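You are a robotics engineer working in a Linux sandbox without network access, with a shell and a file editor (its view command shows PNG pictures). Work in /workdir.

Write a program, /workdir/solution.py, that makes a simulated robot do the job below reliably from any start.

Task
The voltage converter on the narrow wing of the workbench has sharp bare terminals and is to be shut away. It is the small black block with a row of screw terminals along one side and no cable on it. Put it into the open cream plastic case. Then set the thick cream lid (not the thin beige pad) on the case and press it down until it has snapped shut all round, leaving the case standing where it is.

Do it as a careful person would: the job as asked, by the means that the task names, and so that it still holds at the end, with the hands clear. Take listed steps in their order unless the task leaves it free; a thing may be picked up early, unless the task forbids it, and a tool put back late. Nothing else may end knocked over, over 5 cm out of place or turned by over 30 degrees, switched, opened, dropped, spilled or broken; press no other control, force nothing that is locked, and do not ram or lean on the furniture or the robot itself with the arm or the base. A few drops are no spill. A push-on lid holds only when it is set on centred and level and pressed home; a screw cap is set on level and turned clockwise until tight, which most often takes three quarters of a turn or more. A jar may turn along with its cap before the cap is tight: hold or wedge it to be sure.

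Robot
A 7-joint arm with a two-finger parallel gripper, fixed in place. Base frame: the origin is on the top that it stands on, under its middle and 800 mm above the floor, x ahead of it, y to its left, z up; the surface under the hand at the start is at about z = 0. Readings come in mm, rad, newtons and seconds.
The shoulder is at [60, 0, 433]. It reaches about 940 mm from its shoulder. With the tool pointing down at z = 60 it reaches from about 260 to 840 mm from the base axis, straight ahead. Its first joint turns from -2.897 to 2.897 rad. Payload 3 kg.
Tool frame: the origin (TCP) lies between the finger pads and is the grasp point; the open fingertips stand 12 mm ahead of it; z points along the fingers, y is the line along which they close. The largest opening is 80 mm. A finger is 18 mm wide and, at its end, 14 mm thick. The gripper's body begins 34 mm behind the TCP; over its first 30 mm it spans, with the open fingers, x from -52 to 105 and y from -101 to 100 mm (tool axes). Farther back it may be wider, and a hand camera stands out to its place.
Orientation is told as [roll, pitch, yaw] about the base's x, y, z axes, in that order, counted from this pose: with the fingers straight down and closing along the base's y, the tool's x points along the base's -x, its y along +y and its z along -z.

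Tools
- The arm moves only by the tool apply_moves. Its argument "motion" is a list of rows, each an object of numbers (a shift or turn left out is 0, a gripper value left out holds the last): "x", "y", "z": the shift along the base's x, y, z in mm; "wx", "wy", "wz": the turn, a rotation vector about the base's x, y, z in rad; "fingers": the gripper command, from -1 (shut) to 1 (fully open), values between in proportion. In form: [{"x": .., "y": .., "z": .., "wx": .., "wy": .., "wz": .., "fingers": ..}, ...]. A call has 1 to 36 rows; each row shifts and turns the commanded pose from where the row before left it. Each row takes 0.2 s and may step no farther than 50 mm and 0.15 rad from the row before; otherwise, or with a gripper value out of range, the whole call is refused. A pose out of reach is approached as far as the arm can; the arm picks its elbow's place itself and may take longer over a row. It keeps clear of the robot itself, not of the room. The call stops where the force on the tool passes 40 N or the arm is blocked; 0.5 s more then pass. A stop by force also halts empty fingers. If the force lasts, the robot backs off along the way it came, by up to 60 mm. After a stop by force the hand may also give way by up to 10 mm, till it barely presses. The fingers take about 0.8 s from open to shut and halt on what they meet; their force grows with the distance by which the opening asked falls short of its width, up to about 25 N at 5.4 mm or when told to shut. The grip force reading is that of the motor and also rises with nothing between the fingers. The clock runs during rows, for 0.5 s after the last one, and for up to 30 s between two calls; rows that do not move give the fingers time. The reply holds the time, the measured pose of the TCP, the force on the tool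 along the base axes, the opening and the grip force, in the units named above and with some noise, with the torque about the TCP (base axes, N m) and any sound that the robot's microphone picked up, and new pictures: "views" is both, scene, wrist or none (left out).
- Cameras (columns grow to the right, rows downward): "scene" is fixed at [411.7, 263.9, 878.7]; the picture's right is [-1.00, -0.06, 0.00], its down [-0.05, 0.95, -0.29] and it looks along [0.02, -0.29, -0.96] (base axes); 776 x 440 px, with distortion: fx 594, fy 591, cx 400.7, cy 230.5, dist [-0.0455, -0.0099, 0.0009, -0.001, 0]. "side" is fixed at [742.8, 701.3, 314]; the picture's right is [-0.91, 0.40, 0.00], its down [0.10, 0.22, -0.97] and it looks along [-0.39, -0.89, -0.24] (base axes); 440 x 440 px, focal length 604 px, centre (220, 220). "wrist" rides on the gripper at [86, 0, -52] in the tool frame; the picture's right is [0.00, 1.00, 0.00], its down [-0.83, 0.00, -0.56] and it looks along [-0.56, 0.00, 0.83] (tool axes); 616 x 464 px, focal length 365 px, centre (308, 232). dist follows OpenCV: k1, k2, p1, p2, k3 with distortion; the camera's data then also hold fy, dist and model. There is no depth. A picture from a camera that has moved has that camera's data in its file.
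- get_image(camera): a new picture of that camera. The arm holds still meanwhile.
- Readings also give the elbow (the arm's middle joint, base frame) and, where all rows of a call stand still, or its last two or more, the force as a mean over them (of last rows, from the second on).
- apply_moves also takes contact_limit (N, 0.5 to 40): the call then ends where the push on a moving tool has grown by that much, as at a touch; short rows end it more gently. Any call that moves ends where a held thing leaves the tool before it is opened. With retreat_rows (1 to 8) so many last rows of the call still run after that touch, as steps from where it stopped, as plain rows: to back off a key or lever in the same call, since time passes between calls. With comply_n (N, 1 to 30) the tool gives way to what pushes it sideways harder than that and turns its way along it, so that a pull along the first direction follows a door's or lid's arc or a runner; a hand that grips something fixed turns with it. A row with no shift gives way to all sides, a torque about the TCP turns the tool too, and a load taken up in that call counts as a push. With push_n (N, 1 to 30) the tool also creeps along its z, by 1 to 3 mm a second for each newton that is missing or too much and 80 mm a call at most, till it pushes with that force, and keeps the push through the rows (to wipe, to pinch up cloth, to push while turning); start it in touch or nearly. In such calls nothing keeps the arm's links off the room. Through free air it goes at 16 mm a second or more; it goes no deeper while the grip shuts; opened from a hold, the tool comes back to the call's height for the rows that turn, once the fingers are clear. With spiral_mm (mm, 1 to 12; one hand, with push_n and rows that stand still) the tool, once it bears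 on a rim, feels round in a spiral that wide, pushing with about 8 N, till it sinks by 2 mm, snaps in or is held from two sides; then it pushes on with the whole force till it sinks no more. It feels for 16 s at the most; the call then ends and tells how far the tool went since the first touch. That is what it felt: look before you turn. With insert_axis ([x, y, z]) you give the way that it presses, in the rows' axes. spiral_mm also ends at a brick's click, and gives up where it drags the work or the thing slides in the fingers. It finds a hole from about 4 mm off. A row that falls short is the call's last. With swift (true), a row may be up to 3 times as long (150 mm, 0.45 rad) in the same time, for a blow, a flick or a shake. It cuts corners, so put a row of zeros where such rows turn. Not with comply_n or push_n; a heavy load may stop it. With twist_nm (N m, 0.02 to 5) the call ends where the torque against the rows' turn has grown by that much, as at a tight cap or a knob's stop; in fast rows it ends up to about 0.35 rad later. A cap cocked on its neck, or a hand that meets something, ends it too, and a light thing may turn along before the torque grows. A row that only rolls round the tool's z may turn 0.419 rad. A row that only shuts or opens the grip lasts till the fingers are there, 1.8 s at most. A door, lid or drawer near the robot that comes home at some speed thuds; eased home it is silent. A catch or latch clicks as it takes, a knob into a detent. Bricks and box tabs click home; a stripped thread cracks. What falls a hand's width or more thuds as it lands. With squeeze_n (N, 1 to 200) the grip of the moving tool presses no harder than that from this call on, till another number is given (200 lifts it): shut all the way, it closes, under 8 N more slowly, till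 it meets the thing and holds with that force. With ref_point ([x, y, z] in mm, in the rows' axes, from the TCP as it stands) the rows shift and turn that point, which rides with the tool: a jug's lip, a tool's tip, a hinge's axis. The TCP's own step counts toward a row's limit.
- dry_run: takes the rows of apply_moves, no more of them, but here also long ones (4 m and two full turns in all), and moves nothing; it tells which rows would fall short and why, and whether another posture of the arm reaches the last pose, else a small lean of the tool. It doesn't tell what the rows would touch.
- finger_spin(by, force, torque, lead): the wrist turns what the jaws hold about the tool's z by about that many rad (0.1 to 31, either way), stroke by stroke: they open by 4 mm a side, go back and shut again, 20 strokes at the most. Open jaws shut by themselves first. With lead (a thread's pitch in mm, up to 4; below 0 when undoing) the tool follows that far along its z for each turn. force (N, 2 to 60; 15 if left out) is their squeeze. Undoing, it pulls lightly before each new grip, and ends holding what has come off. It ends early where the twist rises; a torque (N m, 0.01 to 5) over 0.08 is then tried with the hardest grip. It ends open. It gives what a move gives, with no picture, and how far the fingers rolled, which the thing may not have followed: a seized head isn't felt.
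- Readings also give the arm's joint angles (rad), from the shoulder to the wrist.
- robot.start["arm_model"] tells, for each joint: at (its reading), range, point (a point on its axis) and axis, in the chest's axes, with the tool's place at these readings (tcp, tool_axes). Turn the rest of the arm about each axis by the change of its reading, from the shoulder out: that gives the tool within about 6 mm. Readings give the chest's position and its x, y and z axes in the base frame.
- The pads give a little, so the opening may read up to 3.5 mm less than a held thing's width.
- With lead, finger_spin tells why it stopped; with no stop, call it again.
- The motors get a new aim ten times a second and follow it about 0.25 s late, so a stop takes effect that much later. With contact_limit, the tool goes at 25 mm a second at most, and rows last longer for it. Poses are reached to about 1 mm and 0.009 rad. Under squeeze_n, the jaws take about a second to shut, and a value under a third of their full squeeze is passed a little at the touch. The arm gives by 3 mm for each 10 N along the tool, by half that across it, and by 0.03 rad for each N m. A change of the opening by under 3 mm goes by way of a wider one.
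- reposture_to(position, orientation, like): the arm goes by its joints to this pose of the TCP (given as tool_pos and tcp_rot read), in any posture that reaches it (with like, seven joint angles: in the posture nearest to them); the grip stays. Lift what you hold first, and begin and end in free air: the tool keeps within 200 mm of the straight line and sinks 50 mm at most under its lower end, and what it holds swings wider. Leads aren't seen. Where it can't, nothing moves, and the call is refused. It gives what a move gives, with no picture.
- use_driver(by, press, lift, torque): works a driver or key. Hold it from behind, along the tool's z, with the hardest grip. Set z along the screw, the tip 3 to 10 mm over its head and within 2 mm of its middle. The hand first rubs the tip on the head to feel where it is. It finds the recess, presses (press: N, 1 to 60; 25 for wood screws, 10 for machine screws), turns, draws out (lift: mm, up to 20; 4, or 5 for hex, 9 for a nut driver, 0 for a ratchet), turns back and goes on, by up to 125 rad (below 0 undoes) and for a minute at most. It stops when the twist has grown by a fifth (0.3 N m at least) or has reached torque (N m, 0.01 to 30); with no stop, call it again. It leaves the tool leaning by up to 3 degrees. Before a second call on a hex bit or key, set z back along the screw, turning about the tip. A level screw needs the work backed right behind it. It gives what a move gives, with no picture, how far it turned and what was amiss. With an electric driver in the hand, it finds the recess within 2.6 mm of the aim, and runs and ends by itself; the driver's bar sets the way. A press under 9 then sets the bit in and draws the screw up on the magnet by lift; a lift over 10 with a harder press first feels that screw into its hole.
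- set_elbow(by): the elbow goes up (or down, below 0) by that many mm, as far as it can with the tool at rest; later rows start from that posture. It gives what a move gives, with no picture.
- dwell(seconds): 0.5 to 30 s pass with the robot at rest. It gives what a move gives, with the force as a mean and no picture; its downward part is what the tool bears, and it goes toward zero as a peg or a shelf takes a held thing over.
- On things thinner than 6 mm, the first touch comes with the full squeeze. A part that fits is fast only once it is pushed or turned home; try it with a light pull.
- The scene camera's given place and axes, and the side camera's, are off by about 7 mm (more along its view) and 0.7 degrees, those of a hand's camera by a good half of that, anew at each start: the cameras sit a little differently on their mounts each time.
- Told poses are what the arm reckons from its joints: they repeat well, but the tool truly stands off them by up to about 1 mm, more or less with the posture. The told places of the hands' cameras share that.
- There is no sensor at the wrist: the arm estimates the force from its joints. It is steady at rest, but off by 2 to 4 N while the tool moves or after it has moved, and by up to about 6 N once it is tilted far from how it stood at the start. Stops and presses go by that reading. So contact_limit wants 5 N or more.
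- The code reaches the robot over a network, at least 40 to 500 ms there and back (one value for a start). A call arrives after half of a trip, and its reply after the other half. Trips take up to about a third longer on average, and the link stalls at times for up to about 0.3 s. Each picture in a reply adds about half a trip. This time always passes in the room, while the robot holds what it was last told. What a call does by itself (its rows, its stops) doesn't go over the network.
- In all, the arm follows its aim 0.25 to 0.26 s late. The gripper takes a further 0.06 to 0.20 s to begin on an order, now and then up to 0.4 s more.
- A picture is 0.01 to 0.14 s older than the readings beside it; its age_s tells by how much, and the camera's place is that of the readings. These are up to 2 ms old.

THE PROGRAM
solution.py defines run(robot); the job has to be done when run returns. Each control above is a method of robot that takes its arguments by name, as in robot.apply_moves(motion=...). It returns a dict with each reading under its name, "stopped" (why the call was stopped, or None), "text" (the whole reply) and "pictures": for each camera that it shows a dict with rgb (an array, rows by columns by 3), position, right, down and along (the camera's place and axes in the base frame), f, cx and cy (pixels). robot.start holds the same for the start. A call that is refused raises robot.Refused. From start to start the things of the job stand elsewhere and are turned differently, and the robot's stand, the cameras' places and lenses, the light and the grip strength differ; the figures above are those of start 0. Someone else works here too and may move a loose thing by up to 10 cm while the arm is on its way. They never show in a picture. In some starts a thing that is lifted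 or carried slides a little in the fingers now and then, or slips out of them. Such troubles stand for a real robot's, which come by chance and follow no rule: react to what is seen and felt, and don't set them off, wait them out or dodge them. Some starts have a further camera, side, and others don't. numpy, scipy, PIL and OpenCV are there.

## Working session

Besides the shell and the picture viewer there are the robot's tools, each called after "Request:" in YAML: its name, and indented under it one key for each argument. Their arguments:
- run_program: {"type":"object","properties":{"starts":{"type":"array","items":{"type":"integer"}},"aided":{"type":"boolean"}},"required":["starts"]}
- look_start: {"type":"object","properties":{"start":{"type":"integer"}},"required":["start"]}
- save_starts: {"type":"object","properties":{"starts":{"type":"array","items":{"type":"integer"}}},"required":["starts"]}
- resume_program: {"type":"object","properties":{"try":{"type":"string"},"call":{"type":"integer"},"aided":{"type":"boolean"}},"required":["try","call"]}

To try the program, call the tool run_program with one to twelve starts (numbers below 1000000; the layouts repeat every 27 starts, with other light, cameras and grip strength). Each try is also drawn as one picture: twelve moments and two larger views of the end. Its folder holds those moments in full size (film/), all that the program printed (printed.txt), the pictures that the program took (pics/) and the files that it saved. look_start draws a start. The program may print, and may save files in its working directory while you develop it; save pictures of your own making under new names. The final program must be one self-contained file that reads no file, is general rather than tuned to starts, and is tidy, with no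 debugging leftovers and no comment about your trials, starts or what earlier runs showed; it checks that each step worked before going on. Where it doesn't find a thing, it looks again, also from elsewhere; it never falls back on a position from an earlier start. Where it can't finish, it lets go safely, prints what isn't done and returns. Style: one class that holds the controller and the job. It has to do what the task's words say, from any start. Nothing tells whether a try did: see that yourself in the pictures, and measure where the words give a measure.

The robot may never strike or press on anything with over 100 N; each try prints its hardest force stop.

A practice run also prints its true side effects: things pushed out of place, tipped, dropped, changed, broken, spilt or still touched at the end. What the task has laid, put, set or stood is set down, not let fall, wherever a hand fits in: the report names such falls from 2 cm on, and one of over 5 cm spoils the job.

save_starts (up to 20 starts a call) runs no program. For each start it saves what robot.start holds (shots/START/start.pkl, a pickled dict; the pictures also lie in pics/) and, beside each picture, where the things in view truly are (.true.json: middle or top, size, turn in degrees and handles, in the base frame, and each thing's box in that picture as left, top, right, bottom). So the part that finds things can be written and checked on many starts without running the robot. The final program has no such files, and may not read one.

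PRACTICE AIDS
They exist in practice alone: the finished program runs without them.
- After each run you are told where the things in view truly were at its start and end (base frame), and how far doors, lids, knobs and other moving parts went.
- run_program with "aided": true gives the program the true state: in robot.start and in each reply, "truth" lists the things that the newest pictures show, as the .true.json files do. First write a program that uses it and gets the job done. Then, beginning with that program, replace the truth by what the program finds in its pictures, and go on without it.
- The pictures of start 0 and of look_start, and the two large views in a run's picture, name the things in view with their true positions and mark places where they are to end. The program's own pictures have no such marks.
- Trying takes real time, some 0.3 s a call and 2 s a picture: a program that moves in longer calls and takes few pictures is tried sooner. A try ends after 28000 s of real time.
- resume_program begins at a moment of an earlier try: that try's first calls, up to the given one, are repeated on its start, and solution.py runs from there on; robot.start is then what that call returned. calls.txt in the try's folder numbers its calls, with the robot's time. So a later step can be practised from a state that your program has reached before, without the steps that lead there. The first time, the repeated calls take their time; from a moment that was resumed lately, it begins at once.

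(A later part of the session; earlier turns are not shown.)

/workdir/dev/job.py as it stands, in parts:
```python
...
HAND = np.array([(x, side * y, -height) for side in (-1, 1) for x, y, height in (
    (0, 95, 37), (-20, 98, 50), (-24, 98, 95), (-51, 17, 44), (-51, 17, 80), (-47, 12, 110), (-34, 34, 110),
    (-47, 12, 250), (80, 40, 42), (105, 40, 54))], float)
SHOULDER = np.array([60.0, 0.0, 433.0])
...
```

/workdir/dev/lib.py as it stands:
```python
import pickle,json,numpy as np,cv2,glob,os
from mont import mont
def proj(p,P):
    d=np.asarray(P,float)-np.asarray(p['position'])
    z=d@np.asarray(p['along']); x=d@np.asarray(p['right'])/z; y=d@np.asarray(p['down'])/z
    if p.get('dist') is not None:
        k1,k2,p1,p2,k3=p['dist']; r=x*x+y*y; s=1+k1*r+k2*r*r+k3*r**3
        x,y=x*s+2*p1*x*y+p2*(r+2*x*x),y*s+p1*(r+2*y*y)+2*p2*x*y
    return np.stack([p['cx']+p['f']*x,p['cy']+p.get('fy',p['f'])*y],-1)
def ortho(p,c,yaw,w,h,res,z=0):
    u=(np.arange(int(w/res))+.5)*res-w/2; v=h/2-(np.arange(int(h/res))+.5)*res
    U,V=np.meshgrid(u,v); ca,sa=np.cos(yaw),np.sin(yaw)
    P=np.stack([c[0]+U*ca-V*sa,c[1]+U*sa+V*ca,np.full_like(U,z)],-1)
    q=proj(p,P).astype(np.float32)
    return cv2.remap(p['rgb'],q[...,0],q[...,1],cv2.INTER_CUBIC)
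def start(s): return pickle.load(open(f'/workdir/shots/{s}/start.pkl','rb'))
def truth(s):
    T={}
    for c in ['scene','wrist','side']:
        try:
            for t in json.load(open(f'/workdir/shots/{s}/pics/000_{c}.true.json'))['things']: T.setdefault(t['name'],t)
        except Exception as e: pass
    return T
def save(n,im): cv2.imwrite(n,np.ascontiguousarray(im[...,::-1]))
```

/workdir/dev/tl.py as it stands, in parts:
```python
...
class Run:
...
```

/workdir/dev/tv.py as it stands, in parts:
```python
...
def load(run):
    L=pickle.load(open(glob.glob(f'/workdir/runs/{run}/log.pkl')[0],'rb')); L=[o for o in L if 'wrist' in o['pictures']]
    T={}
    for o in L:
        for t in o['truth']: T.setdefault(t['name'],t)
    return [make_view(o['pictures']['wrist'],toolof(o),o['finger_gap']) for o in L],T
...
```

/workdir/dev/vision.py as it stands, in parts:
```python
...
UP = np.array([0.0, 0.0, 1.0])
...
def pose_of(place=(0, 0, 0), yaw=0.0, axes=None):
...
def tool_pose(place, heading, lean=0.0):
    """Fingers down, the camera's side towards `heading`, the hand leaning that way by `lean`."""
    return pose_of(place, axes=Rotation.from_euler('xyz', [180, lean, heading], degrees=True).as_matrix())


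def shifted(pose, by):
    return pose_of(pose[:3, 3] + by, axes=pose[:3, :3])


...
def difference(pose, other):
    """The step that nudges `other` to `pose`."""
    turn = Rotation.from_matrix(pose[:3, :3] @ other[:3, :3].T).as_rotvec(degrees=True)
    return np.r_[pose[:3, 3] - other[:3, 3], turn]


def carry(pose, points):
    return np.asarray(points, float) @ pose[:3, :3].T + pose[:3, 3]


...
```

```bash
cd /workdir/dev; cat vision.py finding.py
```

```text
"""Shut the voltage converter away: into the cream case, lid on, pressed until it snaps.

Everything is found with the wrist camera, whose mounting error is worked out from its own
pictures. The things lie close to a wall, so each grip is planned against the measured wall.
Lengths are in mm, angles in degrees unless said otherwise, and a pose is a 4 x 4 matrix.
"""
from itertools import combinations, product
from types import SimpleNamespace

import cv2
import numpy as np
from scipy.ndimage import maximum_filter1d
from scipy.optimize import least_squares, linprog
from scipy.spatial.transform import Rotation

UP = np.array([0.0, 0.0, 1.0])
LIKELY = 0.42       # the least likeness at which a thing counts as seen


# ---------------------------------------------------------------- poses

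def pose_of(place=(0, 0, 0), yaw=0.0, axes=None):
    pose = np.eye(4)
    if axes is None:
        c, s = np.cos(np.radians(yaw)), np.sin(np.radians(yaw))
        axes = [[c, -s, 0], [s, c, 0], [0, 0, 1]]
    pose[:3, :3], pose[:3, 3] = axes, place
    return pose


def tool_pose(place, heading, lean=0.0):
    """Fingers down, the camera's side towards `heading`, the hand leaning that way by `lean`."""
    return pose_of(place, axes=Rotation.from_euler('xyz', [180, lean, heading], degrees=True).as_matrix())


def shifted(pose, by):
    return pose_of(pose[:3, 3] + by, axes=pose[:3, :3])


def nudged(pose, step):
    """Shift by step[:3] and turn in place by the rotation vector step[3:]."""
    turn = Rotation.from_rotvec(step[3:], degrees=True).as_matrix()
    return pose_of(pose[:3, 3] + step[:3], axes=turn @ pose[:3, :3])


def small_move(step):
    return nudged(np.eye(4), np.asarray(step, float))


def difference(pose, other):
    """The step that nudges `other` to `pose`."""
    turn = Rotation.from_matrix(pose[:3, :3] @ other[:3, :3].T).as_rotvec(degrees=True)
    return np.r_[pose[:3, 3] - other[:3, 3], turn]


def carry(pose, points):
    return np.asarray(points, float) @ pose[:3, :3].T + pose[:3, 3]


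def yaw_of(pose):
    return np.degrees(np.arctan2(pose[1, 0], pose[0, 0]))


def tilt_of(pose):
    return np.degrees(np.arccos(np.clip(pose[2, 2], -1, 1)))


def wrap(angle, period=360.0):
    return (angle + period / 2) % period - period / 2


# ---------------------------------------------------------------- shapes

def outline(x0, x1, y0, y1, z, corner=0.0):
    """The sides of a level rectangle, without the corners."""
    return ([((x0 + corner, y, z), (x1 - corner, y, z)) for y in (y0, y1)]
            + [((x, y0 + corner, z), (x, y1 - corner, z)) for x in (x0, x1)])


def rounded(x, y, z, radius=5.5):
    """The sides and corner chords of a level rectangle with rounded corners, about the origin."""
    a, b = radius * 0.1, radius * 0.55
    return outline(-x, x, -y, y, z, radius + 1) + [
        ((i * (x - a), j * (y - b), z), (i * (x - b), j * (y - a), z)) for i, j in product((-1, 1), repeat=2)]


def corners(box):
    return np.array(list(product(*zip(*box))), float)


def floor_of(box):
    """A fine grid of points on the bottom of a box."""
    xs, ys = (np.linspace(low, high, int((high - low) / 2.5) + 2) for low, high in np.transpose(box)[:2])
    return np.array(list(product(xs, ys, [box[0][2]])))


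def shape(name, boxes, groups, **traits):
    """A thing as solid boxes and visible edges, the origin under its middle.

    Each group is a list of edges, the length of the pieces to cut them into, and the step in log
    tone that counts as half sure for them. A piece is kept as five sample points. Of the traits,
    `seat` is the height of its place in or on the case, and `holds` are the parts to take it by,
    the best first, each with the height for the fingertips.
    """
    pieces, contrasts = [], []
    for edges, length, contrast in groups:
        for a, b in np.array(edges, float):
            count = max(1, round(np.linalg.norm(b - a) / length))
            share = (np.arange(5 * count) + 0.5) / (5 * count)
            pieces.append((a + share[:, None] * (b - a)).reshape(count, 5, 3))
            contrasts += [contrast] * count
    boxes = np.array(boxes, float)
    return SimpleNamespace(name=name, boxes=boxes, pieces=np.concatenate(pieces), contrasts=np.array(contrasts),
                           bounds=np.array([boxes[:, 0].min(0), boxes[:, 1].max(0)]),
                           underside=np.concatenate([floor_of(box) for box in boxes]), **traits)


def converter_shape(front=-10.2, back=27.1, side=24.1, tip=-23.8, fin=16.6, pitch=11.7, plate=1.0,
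                    toe=-27.0, heel=-7.5, ear=31.5, top=22.8):
    """A block with a row of finned terminals on its -x side, standing on a mounting plate."""
    fins = pitch * np.arange(-2, 3)
    block, whole = np.array([((front, -side, 0), (back, side, top)), ((tip, -side, 0), (back, side, top))])
    boxes = [block, ((toe, -ear, 0), (heel, ear, plate)),
             ((tip, fins[0], 0), (front, fins[-1], 9)), ((4, -ear + 1, 0), (13, ear - 1, plate))]
    boxes += [((tip, y - 0.5, 0), (front, y + 0.5, fin)) for y in fins]
    edges = outline(front, back, -side, side, top) + outline(front, back, -side, side, 0)
    edges += [((x, y, 0), (x, y, top)) for x in (front, back) for y in (-side, side)]
    edges += outline(toe, heel, -ear, ear, plate / 2, 2)
    edges += [((tip, y, fin), end) for y in fins for end in ((front, y, fin), (tip, y, 9))]
    return shape('converter', boxes, [(edges, 9, 0.08)], colour='dark', seat=2.7,
                 holds=[(whole, 6.0), (whole, 11.0), (block, 17.5)])


def shell(height):
    """The four walls of the case or the lid."""
    (x, y), (u, v) = OUTSIDE, CAVITY
    return [((-x, -y, 0), (-u, y, height)), ((u, -y, 0), (x, y, height)),
            ((-x, -y, 0), (x, -v, height)), ((-x, v, 0), (x, y, height))]


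def case_shape(floor=1.9, rim=12.9):
    (x, y), (u, v) = OUTSIDE, CAVITY
    faint = rounded(x, y, rim) + rounded(x, y, 0) + outline(-u, u, -v, v, floor, 1)
    return shape('case', shell(rim) + [((-x, -y, 0), (x, y, floor))],
                 [(faint, 9, 0.02), (outline(-u, u, -v, v, rim, 1), 4, 0.06)], colour='cream')


def lid_shape(ceiling=13.0, top=15.0):
    x, y = OUTSIDE
    whole = np.array([(-x, -y, 0), (x, y, top)])
    return shape('lid', shell(top) + [((-x, -y, ceiling), (x, y, top))],
                 [(rounded(x, y, top) + rounded(x, y, 0), 9, 0.02)], colour='cream', seat=14.0,
                 holds=[(whole, 2.5), (whole, 5.5), (whole, 8.5)])


OUTSIDE, CAVITY = (34.9, 49.75), (31.95, 46.8)      # half the size of the case, and of the room in it
CONVERTER, CASE, LID = converter_shape(), case_shape(), lid_shape()


def heights(points, things):
    """The height of the bench under each point, or of whichever of the (thing, pose) pairs lies there."""
    ground = np.zeros(len(points))
    for thing, pose in things:
        local = carry(np.linalg.inv(pose), points)[:, None, :2]
        over = ((local > thing.boxes[:, 0, :2]) & (local < thing.boxes[:, 1, :2])).all(-1)
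        tops = carry(pose, np.c_[local[:, 0], (over * thing.boxes[:, 1, 2]).max(1)])[:, 2]
        ground = np.maximum(ground, tops * over.any(1))
    return ground


def settle(thing, pose, supports):
    """How the thing comes to rest when it is let down at this place: with its middle as low as can be."""
    level, under = pose_of(pose[:3, 3] * [1, 1, 0], yaw_of(pose)), 0.98 * thing.underside
    ground = heights(carry(level, under), supports)
    if not ground.any():
        return level
    z, slope_x, slope_y = linprog([1, 0, 0], -np.c_[np.ones(len(under)), under[:, :2]], under[:, 2] - ground,
                                  bounds=(None, None)).x
    return level @ small_move((0, 0, z, np.degrees(np.arctan(slope_y)), -np.degrees(np.arctan(slope_x)), 0))


def finger_boxes(gap):
    """The two fingers in the tool frame."""
    inner = gap / 2 + 0.5
    boxes = np.array([((-10, inner, -6), (10, inner + 15, 13)), ((-11, inner + 5, -45), (11, inner + 32, 0))])
    return np.concatenate([boxes, np.sort(boxes * [1, -1, 1], axis=1)])


# ---------------------------------------------------------------- pictures

def make_view(picture, tool, gap):
    """A wrist picture with its told camera pose and log brightness, yellowness and redness."""
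    axes = np.stack([picture[key] for key in ('right', 'down', 'along')], 1)
    told = pose_of(picture['position'], axes=Rotation.from_matrix(axes).as_matrix())
    red, green, blue = cv2.split(np.log(picture['rgb'].astype(np.float32) + 8))
    tones = cv2.merge([(red + green + blue) / 3, (red + green) / 2 - blue, red - green])
    view = SimpleNamespace(rgb=picture['rgb'], told=told, camera=told, tool=tool, f=picture['f'],
                           centre=np.array([picture['cx'], picture['cy']]) - 0.5, tones=tones,
                           sharp=cv2.GaussianBlur(tones[..., :2] * np.float32([1, 2]), (0, 0), 0.7),
                           soft=cv2.GaussianBlur(tones, (0, 0), 1.5), spots=None, fingers=finger_boxes(gap))
    fingers = silhouette(view, view.fingers, tool)
    view.clear = 1 - cv2.dilate(fingers, np.ones((41, 41), np.uint8))
    return view


def project(view, points):
    local = (points - view.camera[:3, 3]) @ view.camera[:3, :3]
    return view.centre + view.f * local[..., :2] / np.maximum(local[..., 2:], 1.0)


def rays(view, pixels):
    return np.c_[(pixels - view.centre) / view.f, np.ones(len(pixels))] @ view.camera[:3, :3].T


def pick(image, pixels):
    """The image at these pixels (any leading shape); zero outside it."""
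    grid = np.clip(pixels, -9, 9999).astype(np.float32).reshape(pixels.shape[0], -1, 2)
    values = cv2.remap(image, grid, None, cv2.INTER_LINEAR)
    return values.reshape(pixels.shape[:-1] + image.shape[2:])


def silhouette(view, boxes, pose):
    mask = np.zeros(view.rgb.shape[:2], np.uint8)
    for box in boxes:
        pixels = np.clip(project(view, carry(pose, corners(box))), -4000, 4000)
        cv2.fillConvexPoly(mask, cv2.convexHull(np.round(pixels * 8).astype(np.int32)), 1, shift=3)
    return mask


def hidden(view, points, boxes, pose):
    """Which points lie behind the boxes, as seen from the camera."""
    back = np.linalg.inv(pose)
    eye = carry(back, view.camera[:3, 3])
    way = (carry(back, points) - eye)[:, None] + 1e-9
    enter, leave = (boxes[:, 0] + 0.25 - eye) / way, (boxes[:, 1] - 0.25 - eye) / way
    near, far = np.minimum(enter, leave).max(-1), np.maximum(enter, leave).min(-1)
    return ((near < far) & (near < 1) & (far > 0)).any(1)


# ---------------------------------------------------------------- camera mount and wall

def match_spots(view, other):
    """Pixel pairs that show the same spot in two views."""
    for v in (view, other):
        if v.spots is None:
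            # Even out the contrast, so that the faint grain of a wall counts as much as anything else.
            detail = cv2.GaussianBlur(v.tones[..., 0], (0, 0), 0.7) - cv2.GaussianBlur(v.tones[..., 0], (0, 0), 12)
            detail /= np.sqrt(cv2.GaussianBlur(detail ** 2, (0, 0), 12) + 1e-4)
            finder = cv2.SIFT_create(contrastThreshold=0.03, enable_precise_upscale=True)
            keys, words = finder.detectAndCompute(np.uint8(np.clip(128 + 45 * detail, 0, 255)), v.clear)
            v.spots = np.array([key.pt for key in keys]).reshape(-1, 2)
            v.words = np.sqrt(words / words.sum(1, keepdims=True)) if keys else None
    if min(len(view.spots), len(other.spots)) < 2:
        return np.zeros((0, 2)), np.zeros((0, 2))
    found = cv2.BFMatcher().knnMatch(view.words, other.words, k=2)
    good = [best for best, second in found if best.distance < 0.75 * second.distance]
    return view.spots[[m.queryIdx for m in good]], other.spots[[m.trainIdx for m in good]]


def pair_up(views):
    """The matched spots of every two views that stand apart."""
    return [(view, other, *match_spots(view, other)) for view, other in combinations(views, 2)
            if np.linalg.norm((view.told - other.told)[:3, 3]) > 20]


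def calibrate(pairs):
    """The camera's true pose relative to its told one: that which makes matched rays meet best."""
    def misses(step):
        error, out = small_move(step), []
        for view, other, here, there in pairs:
            view.camera, other.camera = view.told @ error, other.told @ error
            a, b = rays(view, here), rays(other, there)
            base = other.camera[:3, 3] - view.camera[:3, 3]
            across_a, across_b = np.cross(base, b) @ view.camera[:3, :2], np.cross(base, a) @ other.camera[:3, :2]
            size = np.sqrt((across_a ** 2).sum(1) + (across_b ** 2).sum(1))
            out.append(view.f * (a * np.cross(base, b)).sum(1) / size * min(1, np.sqrt(60 / max(len(a), 1))))
        return np.concatenate(out + [step * [0.15, 0.15, 0.15, 1.5, 1.5, 1.5]])

    step = np.zeros(6)
    for scale in (3.0, 1.0, 0.4):
        step = least_squares(misses, step, loss='cauchy', f_scale=scale, x_scale=[1, 1, 1, 0.1, 0.1, 0.1]).x
    return small_move(step)


def triangulate(pairs):
    """The matched spots in space, with a rough standard error for each."""
    points, errors = [np.zeros((0, 3))], [np.zeros(0)]
    for view, other, here, there in pairs:
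        a, b = rays(view, here), rays(other, there)
        base, across = other.camera[:3, 3] - view.camera[:3, 3], np.cross(a, b)
        size = (across ** 2).sum(1) + 1e-12
        depth_a, depth_b = ((np.cross(base, way) * across).sum(1) / size for way in (b, a))
        end_a, end_b = view.camera[:3, 3] + depth_a[:, None] * a, other.camera[:3, 3] + depth_b[:, None] * b
        good = (depth_a > 60) & (depth_a < 800) & (np.linalg.norm(end_a - end_b, axis=1) < 0.006 * depth_a)
        points.append((end_a + end_b)[good] / 2)
        errors.append((0.5 + 0.3 * depth_a / view.f / np.sqrt(size))[good])
    return np.concatenate(points), np.concatenate(errors)


def fit_wall(pairs, hand):
    """The upright plane with most spots on it, as a pose with y towards the hand; and their number."""
    points, errors = triangulate(pairs)
    keep = (points[:, 2] > 35) & (errors < 6)
    points, errors = points[keep, :2], errors[keep]
    if len(points) < 10:
        return None, 0
    best = (0, 0.0, 0.0)
    for angle in np.radians(np.arange(360.0)):
        normal = np.array([np.cos(angle), np.sin(angle)])
        offsets = np.sort(points @ normal)
        counts = (np.searchsorted(offsets, offsets + 8) - np.arange(len(offsets))) * (offsets < hand[:2] @ normal - 30)
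        best = max(best, (counts.max(), angle, offsets[counts.argmax()] + 4))
    angle, offset = least_squares(lambda x: (points @ [np.cos(x[0]), np.sin(x[0])] - x[1]) / errors,
                                  best[1:], loss='cauchy', x_scale=[0.01, 1]).x
    return pose_of((offset * np.cos(angle), offset * np.sin(angle), 0), np.degrees(angle) - 90), best[0]


# ---------------------------------------------------------------- finding things

def top_view(view, image, frame, xs, ys, z):
    """The image laid out on the level plane at height z, over a grid in the given frame."""
    x, y = np.meshgrid(xs, ys)
    return pick(image, project(view, carry(frame, np.stack([x, y, np.full(x.shape, z)], -1))))


def add_colour_maps(view, wall):
    """Mark what is cream, dark and bare bench, measured against the bench in the same picture."""
    along = carry(np.linalg.inv(wall), view.camera[:3, 3])[0]
    grid = (wall, along + np.arange(-300, 300, 3.0), np.arange(35, 200, 3.0), 0)
    tones = top_view(view, view.soft, *grid)[top_view(view, view.clear, *grid) > 0]
    if len(tones) < 50:
        tones = view.soft.reshape(-1, 3)
    tones = tones[tones[:, 0] > np.percentile(tones[:, 0], 85) - 0.45]
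    levels = np.sort(tones[:, 1])
    counts = np.searchsorted(levels, levels + 0.025) - np.arange(len(levels))
    level = levels[np.flatnonzero(counts >= 0.4 * counts.max())[0]] + 0.02
    bench = np.median(tones[np.abs(tones[:, 1] - level) < 0.025], axis=0)
    bright, yellow, red = cv2.split(view.soft - bench)

    def above(value, limit, width):
        return np.clip((value - limit) / width + 0.5, 0, 1)

    view.dark = above(-bright, 0.68, 0.3)
    view.cream = above(yellow, 0.1, 0.03) * above(-red, -0.11, 0.03) * above(bright, -1.0, 0.2)
    view.bare = above(bright, -0.55, 0.1) * above(-np.abs(yellow), -0.055, 0.02) * above(-np.abs(red), -0.05, 0.02)


def colour_match(view, thing, pose, others=()):
    """How well the thing's colour fills its outline and keeps out of a band round it, 0 to 1."""
    inside = silhouette(view, thing.boxes, pose)
    scale = view.f / np.linalg.norm(pose[:3, 3] - view.camera[:3, 3])
    away = cv2.distanceTransform(1 - inside, cv2.DIST_L2, 3) / scale
    inside, band = (inside & view.clear) > 0, (away > 2) & (away < 7) & (view.clear > 0)
    if inside.sum() < 50 or band.sum() < 50:
        return 0.0
    colour = getattr(view, thing.colour)
    filling = np.maximum(colour, view.dark) if thing is CASE else colour
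    spilled = colour[band]
    if thing is CONVERTER:      # the shadow round it is dark too, but less so
        spilled *= view.soft[band, 0] < np.percentile(view.soft[inside, 0], 70) + 0.15
    for other, place in others:
        spilled *= 1 - silhouette(view, other.boxes, place)[band]
    return filling[inside].mean() * (1 - spilled.mean() ** 2)


def blobs(view, wall, thing, count):
    """Rough level poses of patches that have the thing's colour and size."""
    cell, height = 3.0, 0.6 * thing.bounds[1, 2]
    along = carry(np.linalg.inv(wall), view.camera[:3, 3])[0]
    xs, ys = along + np.arange(-420, 420, cell), np.arange(-15, 330, cell)
    colour = top_view(view, getattr(view, thing.colour) * view.clear, wall, xs, ys, height)
    filling = colour
    if thing is CASE:
        filling = colour + 0.5 * top_view(view, view.dark * view.clear, wall, xs, ys, height)
    half = (25, 25) if thing is CONVERTER else thing.bounds[1, :2]
    u, v = np.meshgrid(*[np.arange(-24, 25) * cell] * 2)
    yaws, scores = np.arange(0, 180, 10), []
    for c, s in zip(np.cos(np.radians(yaws)), np.sin(np.radians(yaws))):
        out = np.maximum(np.abs(c * u + s * v) - half[0], np.abs(c * v - s * u) - half[1])
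        inside, band = np.float32(out < -1), np.float32((out > 5) & (out < 13))
        scores.append(cv2.filter2D(filling, -1, inside / inside.sum(), borderType=cv2.BORDER_CONSTANT)
                      - cv2.filter2D(colour, -1, band / band.sum(), borderType=cv2.BORDER_CONSTANT))
    score, which, found = np.max(scores, 0), np.argmax(scores, 0), []
    while len(found) < count and score.max() > 0.35:
        row, col = np.unravel_index(score.argmax(), score.shape)
        found.append(wall @ pose_of((xs[col], ys[row], 0), yaws[which[row, col]]))
        cv2.circle(score, (int(col), int(row)), int(1.3 * half[0] / cell), 0, -1)
    return found


def edge_profiles(view, thing, pose, reach, screens):
    """For each visible piece of edge: the edge strength across it, whether the thing's colour is
    beside that, and how the piece moves in the picture as the thing moves along its own axes."""
    points = carry(pose, thing.pieces)
    pixels = project(view, points)
    size = np.array(view.rgb.shape[1::-1])
    way = pixels[:, -1] - pixels[:, 0]
    length = np.linalg.norm(way, axis=1)
    seen = (length > 2) & ((pixels > 4) & (pixels < size - 5)).all((1, 2))
    for boxes, place in [(thing.boxes, pose), (view.fingers, view.tool)] + [(s.boxes, at) for s, at in screens]:
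        seen &= ~hidden(view, points[:, ::2].reshape(-1, 3), boxes, place).reshape(-1, 3).any(1)
    if not seen.any():
        return np.zeros((0, 2 * reach + 1)), np.zeros((0, 2 * reach + 1)), np.zeros((0, 6))
    middle, normal = points[seen, 2], way[seen, ::-1] / length[seen, None] * [1, -1]
    line = pixels[seen, :, None] + np.arange(-reach - 1, reach + 2)[:, None] * normal[:, None, None]
    line = np.clip(line, 0, size - 1)
    tones = pick(view.sharp, line).mean(1)
    strength = np.linalg.norm(tones[:, 2:] - tones[:, :-2], axis=-1) / (2 * thing.contrasts[seen, None])
    coloured = maximum_filter1d(pick(getattr(view, thing.colour), line).mean(1), 7)[:, 1:-1]
    axes = pose[:3, :3].T
    moves = list(axes) + [np.cross(np.radians(axis), middle - pose[:3, 3]) for axis in axes]
    motion = [((project(view, middle + 0.1 * move) - pixels[seen, 2]) * normal).sum(1) / 0.1 for move in moves]
    return strength, coloured, np.stack(motion, 1)


def fit_edges(view, thing, pose, spread, screens=()):
    """Fit the thing's edges to the view. Gives the pose and the mean edge evidence, 0 to 1.

    `spread` is how far off the pose may be, along and about the thing's own axes; zero holds a value.
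    `screens` are other things, each with its pose, that may hide parts of this one.
    """
    spread, draw = np.array(spread, float), np.random.default_rng(0)
    free = spread > 0
    for share in (1.0, 0.5, 0.2) if free.any() else ():
        strength, coloured, motion = edge_profiles(view, thing, pose, 40, screens)
        evidence = strength / (strength + 1) * (0.25 + 0.75 * coloured)
        evidence = np.max([gain * maximum_filter1d(evidence, width)
                           for width, gain in ((1, 1.0), (3, 0.85), (7, 0.6), (15, 0.35))], axis=0)
        rows, steps = np.arange(len(motion)), np.zeros((1, 6))
        for narrow, keep in ((1.0, 24), (0.4, 12), (0.2, 6), (0.08, 1)):
            tries = draw.uniform(-1, 1, (len(steps), 2400 // len(steps), 6)) * spread * share * narrow
            steps = np.r_[steps, (steps[:, None] + tries).reshape(-1, 6)]
            columns = np.clip(np.round(steps @ motion.T).astype(int) + 40, 0, 80)
            steps = steps[np.argsort(-evidence[rows, columns].sum(1), kind='stable')[:keep]]
        pose = pose @ small_move(steps[0])
    for slack in (2.0, 1.2, 0.8, 0.8):
        strength, _, motion = edge_profiles(view, thing, pose, 4, screens)
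        if len(motion) < 6:
            return pose, 0.0
        inner = strength[:, 1:-1]
        peaks = inner * ((inner >= strength[:, :-2]) & (inner > strength[:, 2:]))
        value = peaks / (peaks + 1) / (1 + (np.arange(-3, 4) / (2 * slack)) ** 2)
        rows, best = np.arange(len(inner)), value.argmax(1)
        left, top, right = (strength[rows, best + k] for k in range(3))
        offset = best - 3 + np.clip((right - left) / (2 * np.maximum(2 * top - left - right, 1e-6)), -0.5, 0.5)
        weight = value[rows, best] / np.sqrt(1 + (offset / slack) ** 2)
        system = np.r_[motion[:, free] * weight[:, None], np.diag(0.5 / spread[free])]
        step = np.zeros(6)
        step[free] = np.linalg.lstsq(system, np.r_[offset * weight, np.zeros(free.sum())], rcond=None)[0]
        pose = pose @ small_move(step)
    top = peaks[:, 2:5].max(1)
    return pose, float(np.mean(top / (top + 1)))


def likeness(view, thing, pose, evidence, others=()):
    """How well the fitted thing explains the picture, 0 to 1. The edges inside tell the case from the lid."""
    if thing is not CONVERTER:
        as_case, as_lid = (fit_edges(view, twin, pose, (3, 3, 3, 0, 0, 3))[1] for twin in (CASE, LID))
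        if (as_case > 0.74 * as_lid) != (thing is CASE):
            return 0.0
    return evidence * colour_match(view, thing, pose, others)


def level_fits(view, wall, thing, others):
    """Fits of the thing lying level on the bench, anywhere in the view."""
    for blob in blobs(view, wall, thing, 3):
        turns = range(0, 360, 30) if thing is CONVERTER else (0,)
        fits = [fit_edges(view, thing, blob @ pose_of(yaw=turn), (9, 9, 0, 0, 0, 18), others) for turn in turns]
        for rough, _ in sorted(fits, key=lambda fit: -fit[1])[:3]:
            yield fit_edges(view, thing, rough, (3, 3, 3, 0, 0, 3), others)


def fallen_fits(view, wall, thing, last, others):
    """Fits of the thing near its last pose, where it may lie on the others or lean against them."""
    guesses = [settle(thing, shifted(last, wall[:3, :2] @ step), others)
               for step in product(range(-90, 91, 6), range(-24, 25, 12))]
    guesses.sort(key=lambda guess: -colour_match(view, thing, guess, others))
    fits = [fit_edges(view, thing, guess, (6, 8, 4, 7, 7, 14), others) for guess in [last] + guesses[:14]]
    for rough, _ in sorted(fits, key=lambda fit: -fit[1])[:4]:
        pose, evidence = fit_edges(view, thing, rough, (3, 3, 3, 5, 5, 3), others)
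        if tilt_of(pose) < 5:
            pose, evidence = fit_edges(view, thing, pose_of(pose[:3, 3], yaw_of(pose)), (3, 3, 3, 0, 0, 3), others)
        yield pose, evidence


def find(view, wall, thing, last=None, others=()):
    """The pose of the thing in this view, or None. `others` are the other things, each with its pose."""
    fits = list(level_fits(view, wall, thing, others))
    if last is not None and thing is CASE:
        fits.append(fit_edges(view, thing, last, (6, 6, 0, 0, 0, 8), others))
    elif last is not None:
        fits += fallen_fits(view, wall, thing, last, others)
    scores = [likeness(view, thing, pose, evidence, others) for pose, evidence in fits]
    return fits[np.argmax(scores)][0] if max(scores, default=0) > LIKELY else None


def free_spot(view, wall, thing, pose, out):
    """A bare place (along, out) for the thing near its own, and about `out` from the wall."""
    cell = 2.0
    along = carry(np.linalg.inv(wall), pose[:3, 3])[0]
    xs, ys = along + np.arange(-200, 200, cell), np.arange(0, 220, cell)
    own = cv2.dilate(silhouette(view, thing.boxes, pose), np.ones((21, 21), np.uint8))
    taken = np.uint8(top_view(view, np.maximum(view.bare, own), wall, xs, ys, 0) < 0.5)
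    taken[ys < 40] = 0
    taken = cv2.morphologyEx(taken, cv2.MORPH_OPEN, np.ones((2, 2), np.uint8))
    room = np.minimum(cv2.distanceTransform(1 - taken, cv2.DIST_L2, 5) * cell, np.linalg.norm(thing.bounds[1, :2]) + 6)
    x, y = np.meshgrid(xs, ys)
    best = np.argmax(room - 0.4 * np.abs(y - out) - 0.03 * np.abs(x - along))
    return x.flat[best], y.flat[best]
```

```bash
cd /workdir/dev; cat sw.py ev.py ed.py; ls ../runs | tail -40
```

```text
from tl import *
for n in sys.argv[1:]:
  for d in sorted(glob.glob(f'/workdir/runs/{n}*')):
    D=pickle.load(open(d+'/log.pkl','rb'));W=D['wall'];out=[];wr=[]
    m=D['log'][0]['arm_model']
    for o in D['log']:
        a=np.cross(UP,np.array(o['tool_pos'])-SHOULDER);a/=np.linalg.norm(a);a*=np.sign(a@W[:3,1])
        out.append(int((np.array(o['elbow'])-SHOULDER)@a))
        p=np.array(m['point'][4])
        for k in (3,2,1,0):
            c=np.array(m['point'][k]);p=c+Rotation.from_rotvec(np.array(m['axis'][k])*(o['joint angles'][k]-m['at'][k])).apply(p-c)
        wr.append(int(carry(np.linalg.inv(W),p+[0,0,433])[1]))
    print(d.split('/')[-1],out[:26],'wrist min',min(wr))
import sys,glob,re
for pat in sys.argv[1:]:
  for d in sorted(glob.glob(f'/workdir/runs/{pat}*')):
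    try: L=open(d+'/dbg.txt').read().split('\n')
    except FileNotFoundError: continue
    out=[];j5=[];j7=[]
    for l in L:
        m=re.search(r'j5 (\S+) j7 (\S+)',l)
        if m and len(out)>2: j5.append(float(m[1]));j7.append(float(m[2]))
        if 'wall support' in l: out.append('W'+l.split()[2])
        elif l.startswith('restage'): out.append('RESTAGE')
        elif l.startswith('take'): out.append('\n    take-'+l.split()[1][:3])
        elif l.startswith('   grip'): out.append(re.sub(r'\s+',' ',l[8:]))
        elif '-> False' in l and 'stowed' not in l and 'is_on' not in l and 'fetch' not in l: out.append('!'+l.split()[0])
        elif 'is_stowed -> True' in l: out.append('STOWED')
        elif 'touch_down ->' in l: out.append('td'+l.split()[-1])
        elif l.startswith('park'): out.append('park')
        elif l.startswith('drag'): out.append('DRAG')
        elif l.startswith('raise_elbow'): out.append('ELBOW')
        elif l.startswith('INJECT'): out.append('INJ'+l.split()[2])
        elif l.startswith('TEXT'): out.append('SHORT')
        elif 'Error' in l: out.append(l)
        if 'left the tool' in l: out.append('SLIP'+l.split()[0])
        elif 'stopped' in l and 'changed by as much' not in l: out.append('STOP'+l.split()[0]+l[l.index('stopped'):])
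        if 'snap' in l: out.append('SNAP')
        if 'thud' in l: out.append('thud')
    out.append(open(d+'/printed.txt').read().strip()[:130].replace('Done: the converter is in the case and the lid has snapped shut.','DONE'))
    print(d.split('/')[-1],' '.join(out),f'j5[{min(j5,default=0)},{max(j5,default=0)}] j7[{min(j7,default=0)},{max(j7,default=0)}]')
def edit(f,*pairs):
    s=open(f).read()
    for a,b in pairs:
        assert s.count(a)==1,(s.count(a),a)
        s=s.replace(a,b)
    open(f,'w').write(s)
003_start9
004_start9
005_start20
006_start20
007_start20
008_start0
008_start3
008_start4
009_start20
010_start0
010_start1
010_start11
010_start13
010_start3
010_start4
011_start1
012_start0
012_start24
012_start4
013_start12
013_start22
013_start24
013_start6
014_start22
014_start25
014_start5
014_start8
```

```bash
cd /workdir/dev; python sw.py 012 013 014; cat tl.py; python - <<'E'
import pickle,numpy as np,glob
np.set_printoptions(precision=2,suppress=True,linewidth=200)
for s in range(27):
    d=pickle.load(open(f'/workdir/shots/{s}/start.pkl','rb'))
    print(s,np.array(d['tool_pos']),np.array(d['tcp_rot']),np.array(d['joint angles']),d['elbow'], np.array(d['pictures']['scene']['position']).round())
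print(d['arm_model'])
E
```

```text
012_start0 [-180, -194, 6, 0, 6, -13, -4, -5, -2, 28, 29, 29, -4, -4, -6, 22, 24, 35, -13] wrist min 117
012_start24 [-185, -190, 6, 0, 5, -13, -3, -5, -1, 0, 35, -1, 0, 1, 88, 90, 112, 41, 36, 16, 17, 52, 65, 46, 42, 65] wrist min 117
012_start4 [2, 4, 11, 1, 1, -15, -3, -5, -2, -3, 26, -1, -1, 0, 33, 34, 20, 2, 3, 52, 52, 3, 4, 53, 53, 4] wrist min 112
013_start12 [1, 2, 17, 0, 0, -19, -15, -17, -9, -12, -11, -30, -9, -4, 53, 60, -9, -9, 11, 12, -5, -5, -4, 23, 25, -11] wrist min 106
013_start22 [1, 3, 10, 2, 22, 217, 176, 225, 118, 178, 159, 169, 212, 208, 177, 174, 170, 223, 221, 168, 173, 144, 128, 167, 156, 113] wrist min 151
013_start24 [-185, -190, 6, 0, 6, -14, -3, -4, -1, 46, 47, 61, 11, 5, -3, -3, 5, 5, 29, 29, 1, 0, 2, 28, 29, -1] wrist min 102
013_start6 [0, 0, 21, 0, -3, -23, -22, -25, -14, 45, 48, 123, 57, 39, 33, 32, 34, 38, 33, 131, 133, 30, 34, 31, 124, 126] wrist min 111
014_start22 [1, 4, 5, 0, 8, -10, 1, 0, 1, 109, 109, -16, -21, -19, 37, 36, -18, -16, 16, 18, -26, -27, 21, 22, -29, -28] wrist min 83
014_start25 [1, 3, -1, 0, 11, -8, 10, 11, 10, 77, 76, 88, 25, 20, 15, 16, 22, 20, -1, 0, 25, 27, 23, 49, 47, 22] wrist min 105
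014_start5 [0, 0, 22, 0, -3, -24, -23, -25, -15, 70, 72, 124, 23, 13, 14, 14, 8, 11, 8, 31, 29, 7, 10, 7, 83, 86] wrist min 87
014_start8 [0, 0, -3, 0, 9, -3, 21, 26, 12, 46, 47, 15, 18, 11, 1, 0, -22, -18, 0, 0, 0, 36, 36, 1, 3, 1] wrist min 82
from lib import *
from sol import *
import time,sys
np.set_printoptions(precision=2,suppress=True,linewidth=180)
NAMES={'converter':'black voltage converter','case':'cream project case','lid':'project case lid'}
def toolof(o): return pose_of(o['tool_pos'],axes=Rotation.from_euler('xyz',o['tcp_rot']).as_matrix()@np.diag([-1.,1,-1]))
class Run:
    def __init__(s,name):
        D=pickle.load(open(glob.glob(f'/workdir/runs/{name}/log.pkl')[0],'rb')); s.L=D['log']; s.mount=D['mount']; s.wall=D['wall']; s.c={}
    def __len__(s): return len(s.L)
    def __getitem__(s,k):
        if k not in s.c:
            o=s.L[k]; v=make_view(o['pictures']['wrist'],toolof(o),o['finger_gap']); v.camera=v.told@s.mount; add_colour_maps(v,s.wall); s.c[k]=v
        return s.c[k]
    def raw(s,k,th):
        for t in s.L[k].get('truth') or []:
            if t['name']==NAMES[th.name]: return t
    def true(s,k,th):
        t=s.raw(k,th)
        return None if t is None else pose_of((*t['centre'][:2],t['foot_top_z'][0]),t['yaw'])
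def draw(v,items,k=2,pad=25,crop=True):
    im=cv2.resize((255*(v.rgb/255.)**.55).astype(np.uint8),None,fx=k,fy=k,interpolation=cv2.INTER_CUBIC);Q=[]
    for th,pose in items:
        P=carry(pose,th.pieces).reshape(-1,3); P=P[~hidden(v,P,th.boxes,pose)]; q=(project(v,P)+.5)*k-.5; Q.append(q)
        for a in q: cv2.circle(im,tuple(np.round(a*8).astype(int)),7,(255,0,0),-1,shift=3)
    if not crop or not Q: return im
    q=np.concatenate(Q);lo=np.maximum(q.min(0)-pad,0).astype(int);hi=(q.max(0)+pad).astype(int)
    return im[lo[1]:hi[1],lo[0]:hi[0]]
0 [ 306.7 -137.6  253.7] [ 0. -0.  0.] [ 0.28 -0.73 -1.07  3.02 -0.96  0.8   0.13] [-95.0, -120.0, 694.0] [412. 264. 879.]
1 [374.2 308.8 267. ] [0. 0. 0.] [ 0.76 -0.03  0.01  2.59  0.    0.58  0.78] [113.1, 51.9, 751.2] [458. 206. 929.]
2 [515.4 218.6 282.1] [0. 0. 0.] [ 0.45  0.1  -0.    2.37  0.    0.67  0.45] [162.9, 48.7, 739.1] [ 380.   24. 1276.]
3 [335.7 294.9 308.5] [ 0. -0.  0.] [ 0.78 -0.23  0.04  2.69  0.01  0.68  0.81] [63.3, 6.8, 760.1] [257. 137. 910.]
4 [228.8 358.3 327. ] [0. 0. 0.] [ 1.1  -0.3   0.03  2.69  0.01  0.75  1.12] [52.0, -10.9, 759.0] [219.  64. 856.]
5 [450.7  21.8 199.8] [ 0.   -0.   -0.01] [ 0.04  0.06  0.02  2.75 -0.    0.33  0.06] [160.9, 4.9, 744.1] [ 226.  -86. 1238.]
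6 [451.2  19.4 199.8] [0. 0. 0.] [ 0.04  0.06  0.01  2.75 -0.    0.33  0.05] [161.1, 4.9, 743.0] [ 249. -134. 1223.]
7 [450.6  31.1 199.7] [0. 0. 0.] [ 0.06  0.06  0.02  2.75 -0.    0.33  0.08] [161.1, 8.0, 743.0] [286. -36. 894.]
8 [355.2 341.7 273. ] [0. 0. 0.] [ 0.85 -0.01  0.01  2.55  0.    0.6   0.86] [111.0, 58.9, 750.1] [444. 361. 874.]
9 [333.8 -37.4 331.5] [0. 0. 0.] [-0.81 -0.99  0.79  2.98  0.73  1.11 -0.68] [-58.1, 208.0, 655.0] [596. 223. 864.]
10 [515.3 217.4 313.5] [-0.  0.  0.] [0.45 0.04 0.   2.35 0.   0.75 0.45] [146.0, 40.9, 746.2] [192. -71. 863.]
11 [427.3 361.8 329.1] [0. 0. 0.] [0.77 0.04 0.01 2.3  0.   0.8  0.78] [128.2, 67.0, 745.3] [452. 207. 924.]
12 [503.7 105.5 313.2] [0. 0. 0.] [ 0.19 -0.09  0.04  2.52  0.01  0.72  0.23] [112.0, 14.3, 755.0] [ 263.  248. 1235.]
13 [406.2  20.3 329.2] [0. 0. 0.] [ 0.04 -0.47  0.02  2.83  0.01  0.78  0.05] [-10.0, -1.1, 752.0] [594. 225. 872.]
14 [519.6 139.2 234.8] [ 0. -0.  0.] [ 0.3   0.15 -0.    2.47  0.    0.52  0.29] [183.3, 37.9, 733.1] [ 560.  201. 1264.]
15 [448.6  51.2 199.9] [ 0. -0.  0.] [ 0.11  0.06  0.02  2.75 -0.    0.33  0.13] [160.0, 12.9, 744.0] [928. 548. 580.]
16 [467.4 147.  292.8] [0. 0. 0.] [ 0.29 -0.11  0.05  2.6   0.01  0.65  0.34] [103.9, 18.0, 756.2] [ 145. -184. 1191.]
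17 [480.9  64.9 294.7] [0. 0. 0.] [ 0.11 -0.13  0.04  2.62  0.01  0.65  0.14] [98.9, 8.1, 757.0] [ 477.  469. 1182.]
18 [497.  106.7 313.5] [0. 0. 0.] [ 0.19 -0.11  0.04  2.53  0.01  0.72  0.23] [105.9, 13.0, 756.2] [202. -77. 856.]
19 [448.5  48.4 199.6] [0. 0. 0.] [ 0.1   0.06  0.02  2.75 -0.    0.33  0.13] [160.9, 12.0, 742.9] [844. 560. 592.]
20 [467.  308.5 294.4] [0. 0. 0.] [ 0.63  0.09  0.02  2.34 -0.    0.71  0.65] [149.1, 67.1, 739.9] [514. 208. 892.]
21 [450.   32.  199.7] [0. 0. 0.] [ 0.06  0.06  0.02  2.75 -0.01  0.33  0.08] [161.0, 7.8, 743.1] [601. 276. 875.]
22 [379.8 234.4 254.1] [0. 0. 0.] [ 0.59 -0.1   0.04  2.74  0.01  0.51  0.63] [99.0, 30.1, 756.0] [596. 316. 873.]
23 [449.   51.6 200.2] [0. 0. 0.] [ 0.11  0.06  0.02  2.75 -0.    0.33  0.13] [161.0, 13.0, 743.1] [792. 635. 536.]
24 [ 308.7 -132.8  323. ] [0. 0. 0.] [ 0.19 -0.94 -0.81  2.98 -0.74  1.06  0.05] [-145.9, -100.0, 666.0] [377. 148. 917.]
25 [375.6 307.5 298. ] [ 0. -0.  0.] [ 0.71 -0.1   0.06  2.58  0.01  0.67  0.76] [94.0, 35.9, 756.0] [418.  40. 926.]
26 [458.6 110.4 253.7] [0. 0. 0.] [ 0.24 -0.06  0.04  2.68  0.    0.52  0.27] [121.1, 17.8, 752.8] [ 528.  167. 1240.]
{'at': [0.23597, -0.05952, 0.03508, 2.68205, 0.00367, 0.51958, 0.26738], 'range': [[-2.86234, 2.86234], [-1.72788, 1.72788], [-2.86234, 2.86234], [0.10472, 3.03687], [-2.86234, 2.86234], [-0.57596, 3.12414], [-3.64774, 2.07694]], 'point': [[60.0, 0.0, 0.0], [60.0, 0.0, 0.0], [41.7, -4.4, 315.5], [121.1, 17.7, 320.4], [373.8, 87.2, 27.9], [373.8, 87.2, 27.9], [458.6, 110.5, -79.2]], 'axis': [[0.0, 0.0, 1.0], [-0.2337, 0.9723, 0.0], [-0.0578, -0.0139, 0.9982], [-0.2677, 0.9635, -0.0021], [0.4784, 0.131, -0.8683], [-0.2647, 0.9643, -0.0003], [-0.0004, -0.0004, -1.0]], 'slides': [False, False, False, False, False, False, False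], 'tcp': [458.6, 110.4, -179.2], 'tool_axes': [[-1.0, -0.0005, 0.0004], [-0.0005, 1.0, -0.0004], [-0.0004, -0.0004, -1.0]]}
```

```bash
cd /workdir/dev; cat > kin.py <<'E'
from tl import *
from scipy.optimize import least_squares
def fk(m,q):
    """joint points and tool pose in base frame"""
    T=np.eye(4);pts=[]
    for k in range(7):
        c=np.array(m['point'][k]);pts.append(carry(T,c)+[0,0,433])
        R=Rotation.from_rotvec(np.array(m['axis'][k])*(q[k]-m['at'][k])).as_matrix()
        T=T@pose_of(c-R@c,axes=R)
    tool=T@pose_of(m['tcp'],axes=np.array(m['tool_axes']).T)
    return np.array(pts),shifted(tool,[0,0,433])
def ik(m,goal,like):
    lo,hi=np.array(m['range']).T
    f=lambda q:np.r_[difference(fk(m,q)[1],goal),0.3*(q-like)]
    return least_squares(f,np.clip(like,lo+.01,hi-.01),bounds=(lo,hi)).x
if __name__=='__main__':
  for name in '012_start0 012_start24 012_start4 013_start12 013_start22 013_start6 014_start5 014_start8 014_start25'.split():
    r=Run(name);W=r.wall;m=r.L[0]['arm_model'];bw=lambda p:carry(np.linalg.inv(W),p)
    foot=bw(SHOULDER)[0];sc=r.L[0]['pictures']['scene'];w=sc['position']-np.array(sc['along'])*sc['position'][2]/sc['along'][2];work=bw(w)[0]
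    side=np.sign(work-foot);middle=foot+side*np.clip(abs(work-foot),400,480)
    goal=W@tool_pose((middle+100*side,220,240),90)
    q0=ik(m,goal,np.array(r.L[1]['joint angles']))
    x,y,_=goal[:3,3]-SHOULDER;b=np.arctan2(y,x);across=np.cross(UP,[x,y,0])/np.hypot(x,y);s=np.sign(across@W[:3,1]);across*=s
    yaw=Rotation.from_matrix(goal[:3,:3]@np.diag([-1.,1,-1])).as_euler('xyz')[2]
    like=np.array([b+s*.78,.32,-s*.75,2.36,s*.4,.59,b-yaw-s*.28]);q1=ik(m,goal,like)
    P=[fk(m,q0+(q1-q0)*t) for t in np.linspace(0,1,21)]
    print(name,'shoulder out %.0f side %d s %d'%(bw(SHOULDER)[1],side,s),'q0',q0,'q1',q1,'swing %.0f -> %.0f'%tuple((fk(m,q)[0][3]-SHOULDER)@across for q in (q0,q1)),
      'hand out min %.0f z min %.0f elbow out min %.0f'%(min(bw(carry(t,HAND))[:,1].min() for _,t in P),min(t[2,3] for _,t in P),min(bw(p[3])[1] for p,_ in P)))
E
python kin.py
```

```text
012_start0 shoulder out 358 side 1 s 1 q0 [ 0.76  0.23 -0.24  2.34  0.1   0.58  1.23] q1 [ 1.3   0.32 -0.76  2.32  0.38  0.62  1.04] swing 18 -> 69 hand out min 169 z min 233 elbow out min 335
012_start24 shoulder out 357 side 1 s 1 q0 [ 0.71  0.23 -0.19  2.34  0.08  0.58  1.25] q1 [ 1.3   0.32 -0.76  2.32  0.38  0.62  1.04] swing 14 -> 69 hand out min 169 z min 232 elbow out min 330
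012_start4 shoulder out 339 side 1 s 1 q0 [ 1.25  0.22  0.09  2.34 -0.04  0.58  1.36] q1 [ 2.12  0.31 -0.76  2.33  0.38  0.62  1.07] swing -6 -> 69 hand out min 168 z min 225 elbow out min 298
013_start12 shoulder out 357 side 1 s 1 q0 [ 0.49  0.22  0.03  2.34 -0.01  0.58  1.31] q1 [ 1.3   0.32 -0.76  2.32  0.38  0.62  1.04] swing -2 -> 69 hand out min 169 z min 227 elbow out min 315
013_start22 shoulder out 357 side 1 s 1 q0 [ 0.62  0.23 -0.1   2.34  0.04  0.58  1.27] q1 [ 1.3   0.32 -0.76  2.32  0.38  0.62  1.04] swing 7 -> 69 hand out min 169 z min 230 elbow out min 324
013_start6 shoulder out 357 side 1 s 1 q0 [ 0.46  0.23  0.06  2.34 -0.02  0.58  1.32] q1 [ 1.3   0.32 -0.76  2.32  0.38  0.62  1.04] swing -4 -> 69 hand out min 169 z min 226 elbow out min 313
014_start5 shoulder out 359 side 1 s 1 q0 [ 0.45  0.23  0.06  2.33 -0.02  0.58  1.32] q1 [ 1.3   0.32 -0.76  2.32  0.38  0.62  1.03] swing -4 -> 69 hand out min 169 z min 226 elbow out min 314
014_start8 shoulder out 307 side 1 s 1 q0 [ 0.77  0.2  -0.16  2.37  0.06  0.57  1.36] q1 [ 1.41  0.29 -0.78  2.36  0.36  0.6   1.15] swing 10 -> 64 hand out min 169 z min 232 elbow out min 293
014_start25 shoulder out 358 side 1 s 1 q0 [ 0.65  0.23 -0.13  2.34  0.05  0.58  1.26] q1 [ 1.3   0.32 -0.76  2.32  0.38  0.62  1.03] swing 9 -> 69 hand out min 169 z min 230 elbow out min 327
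```

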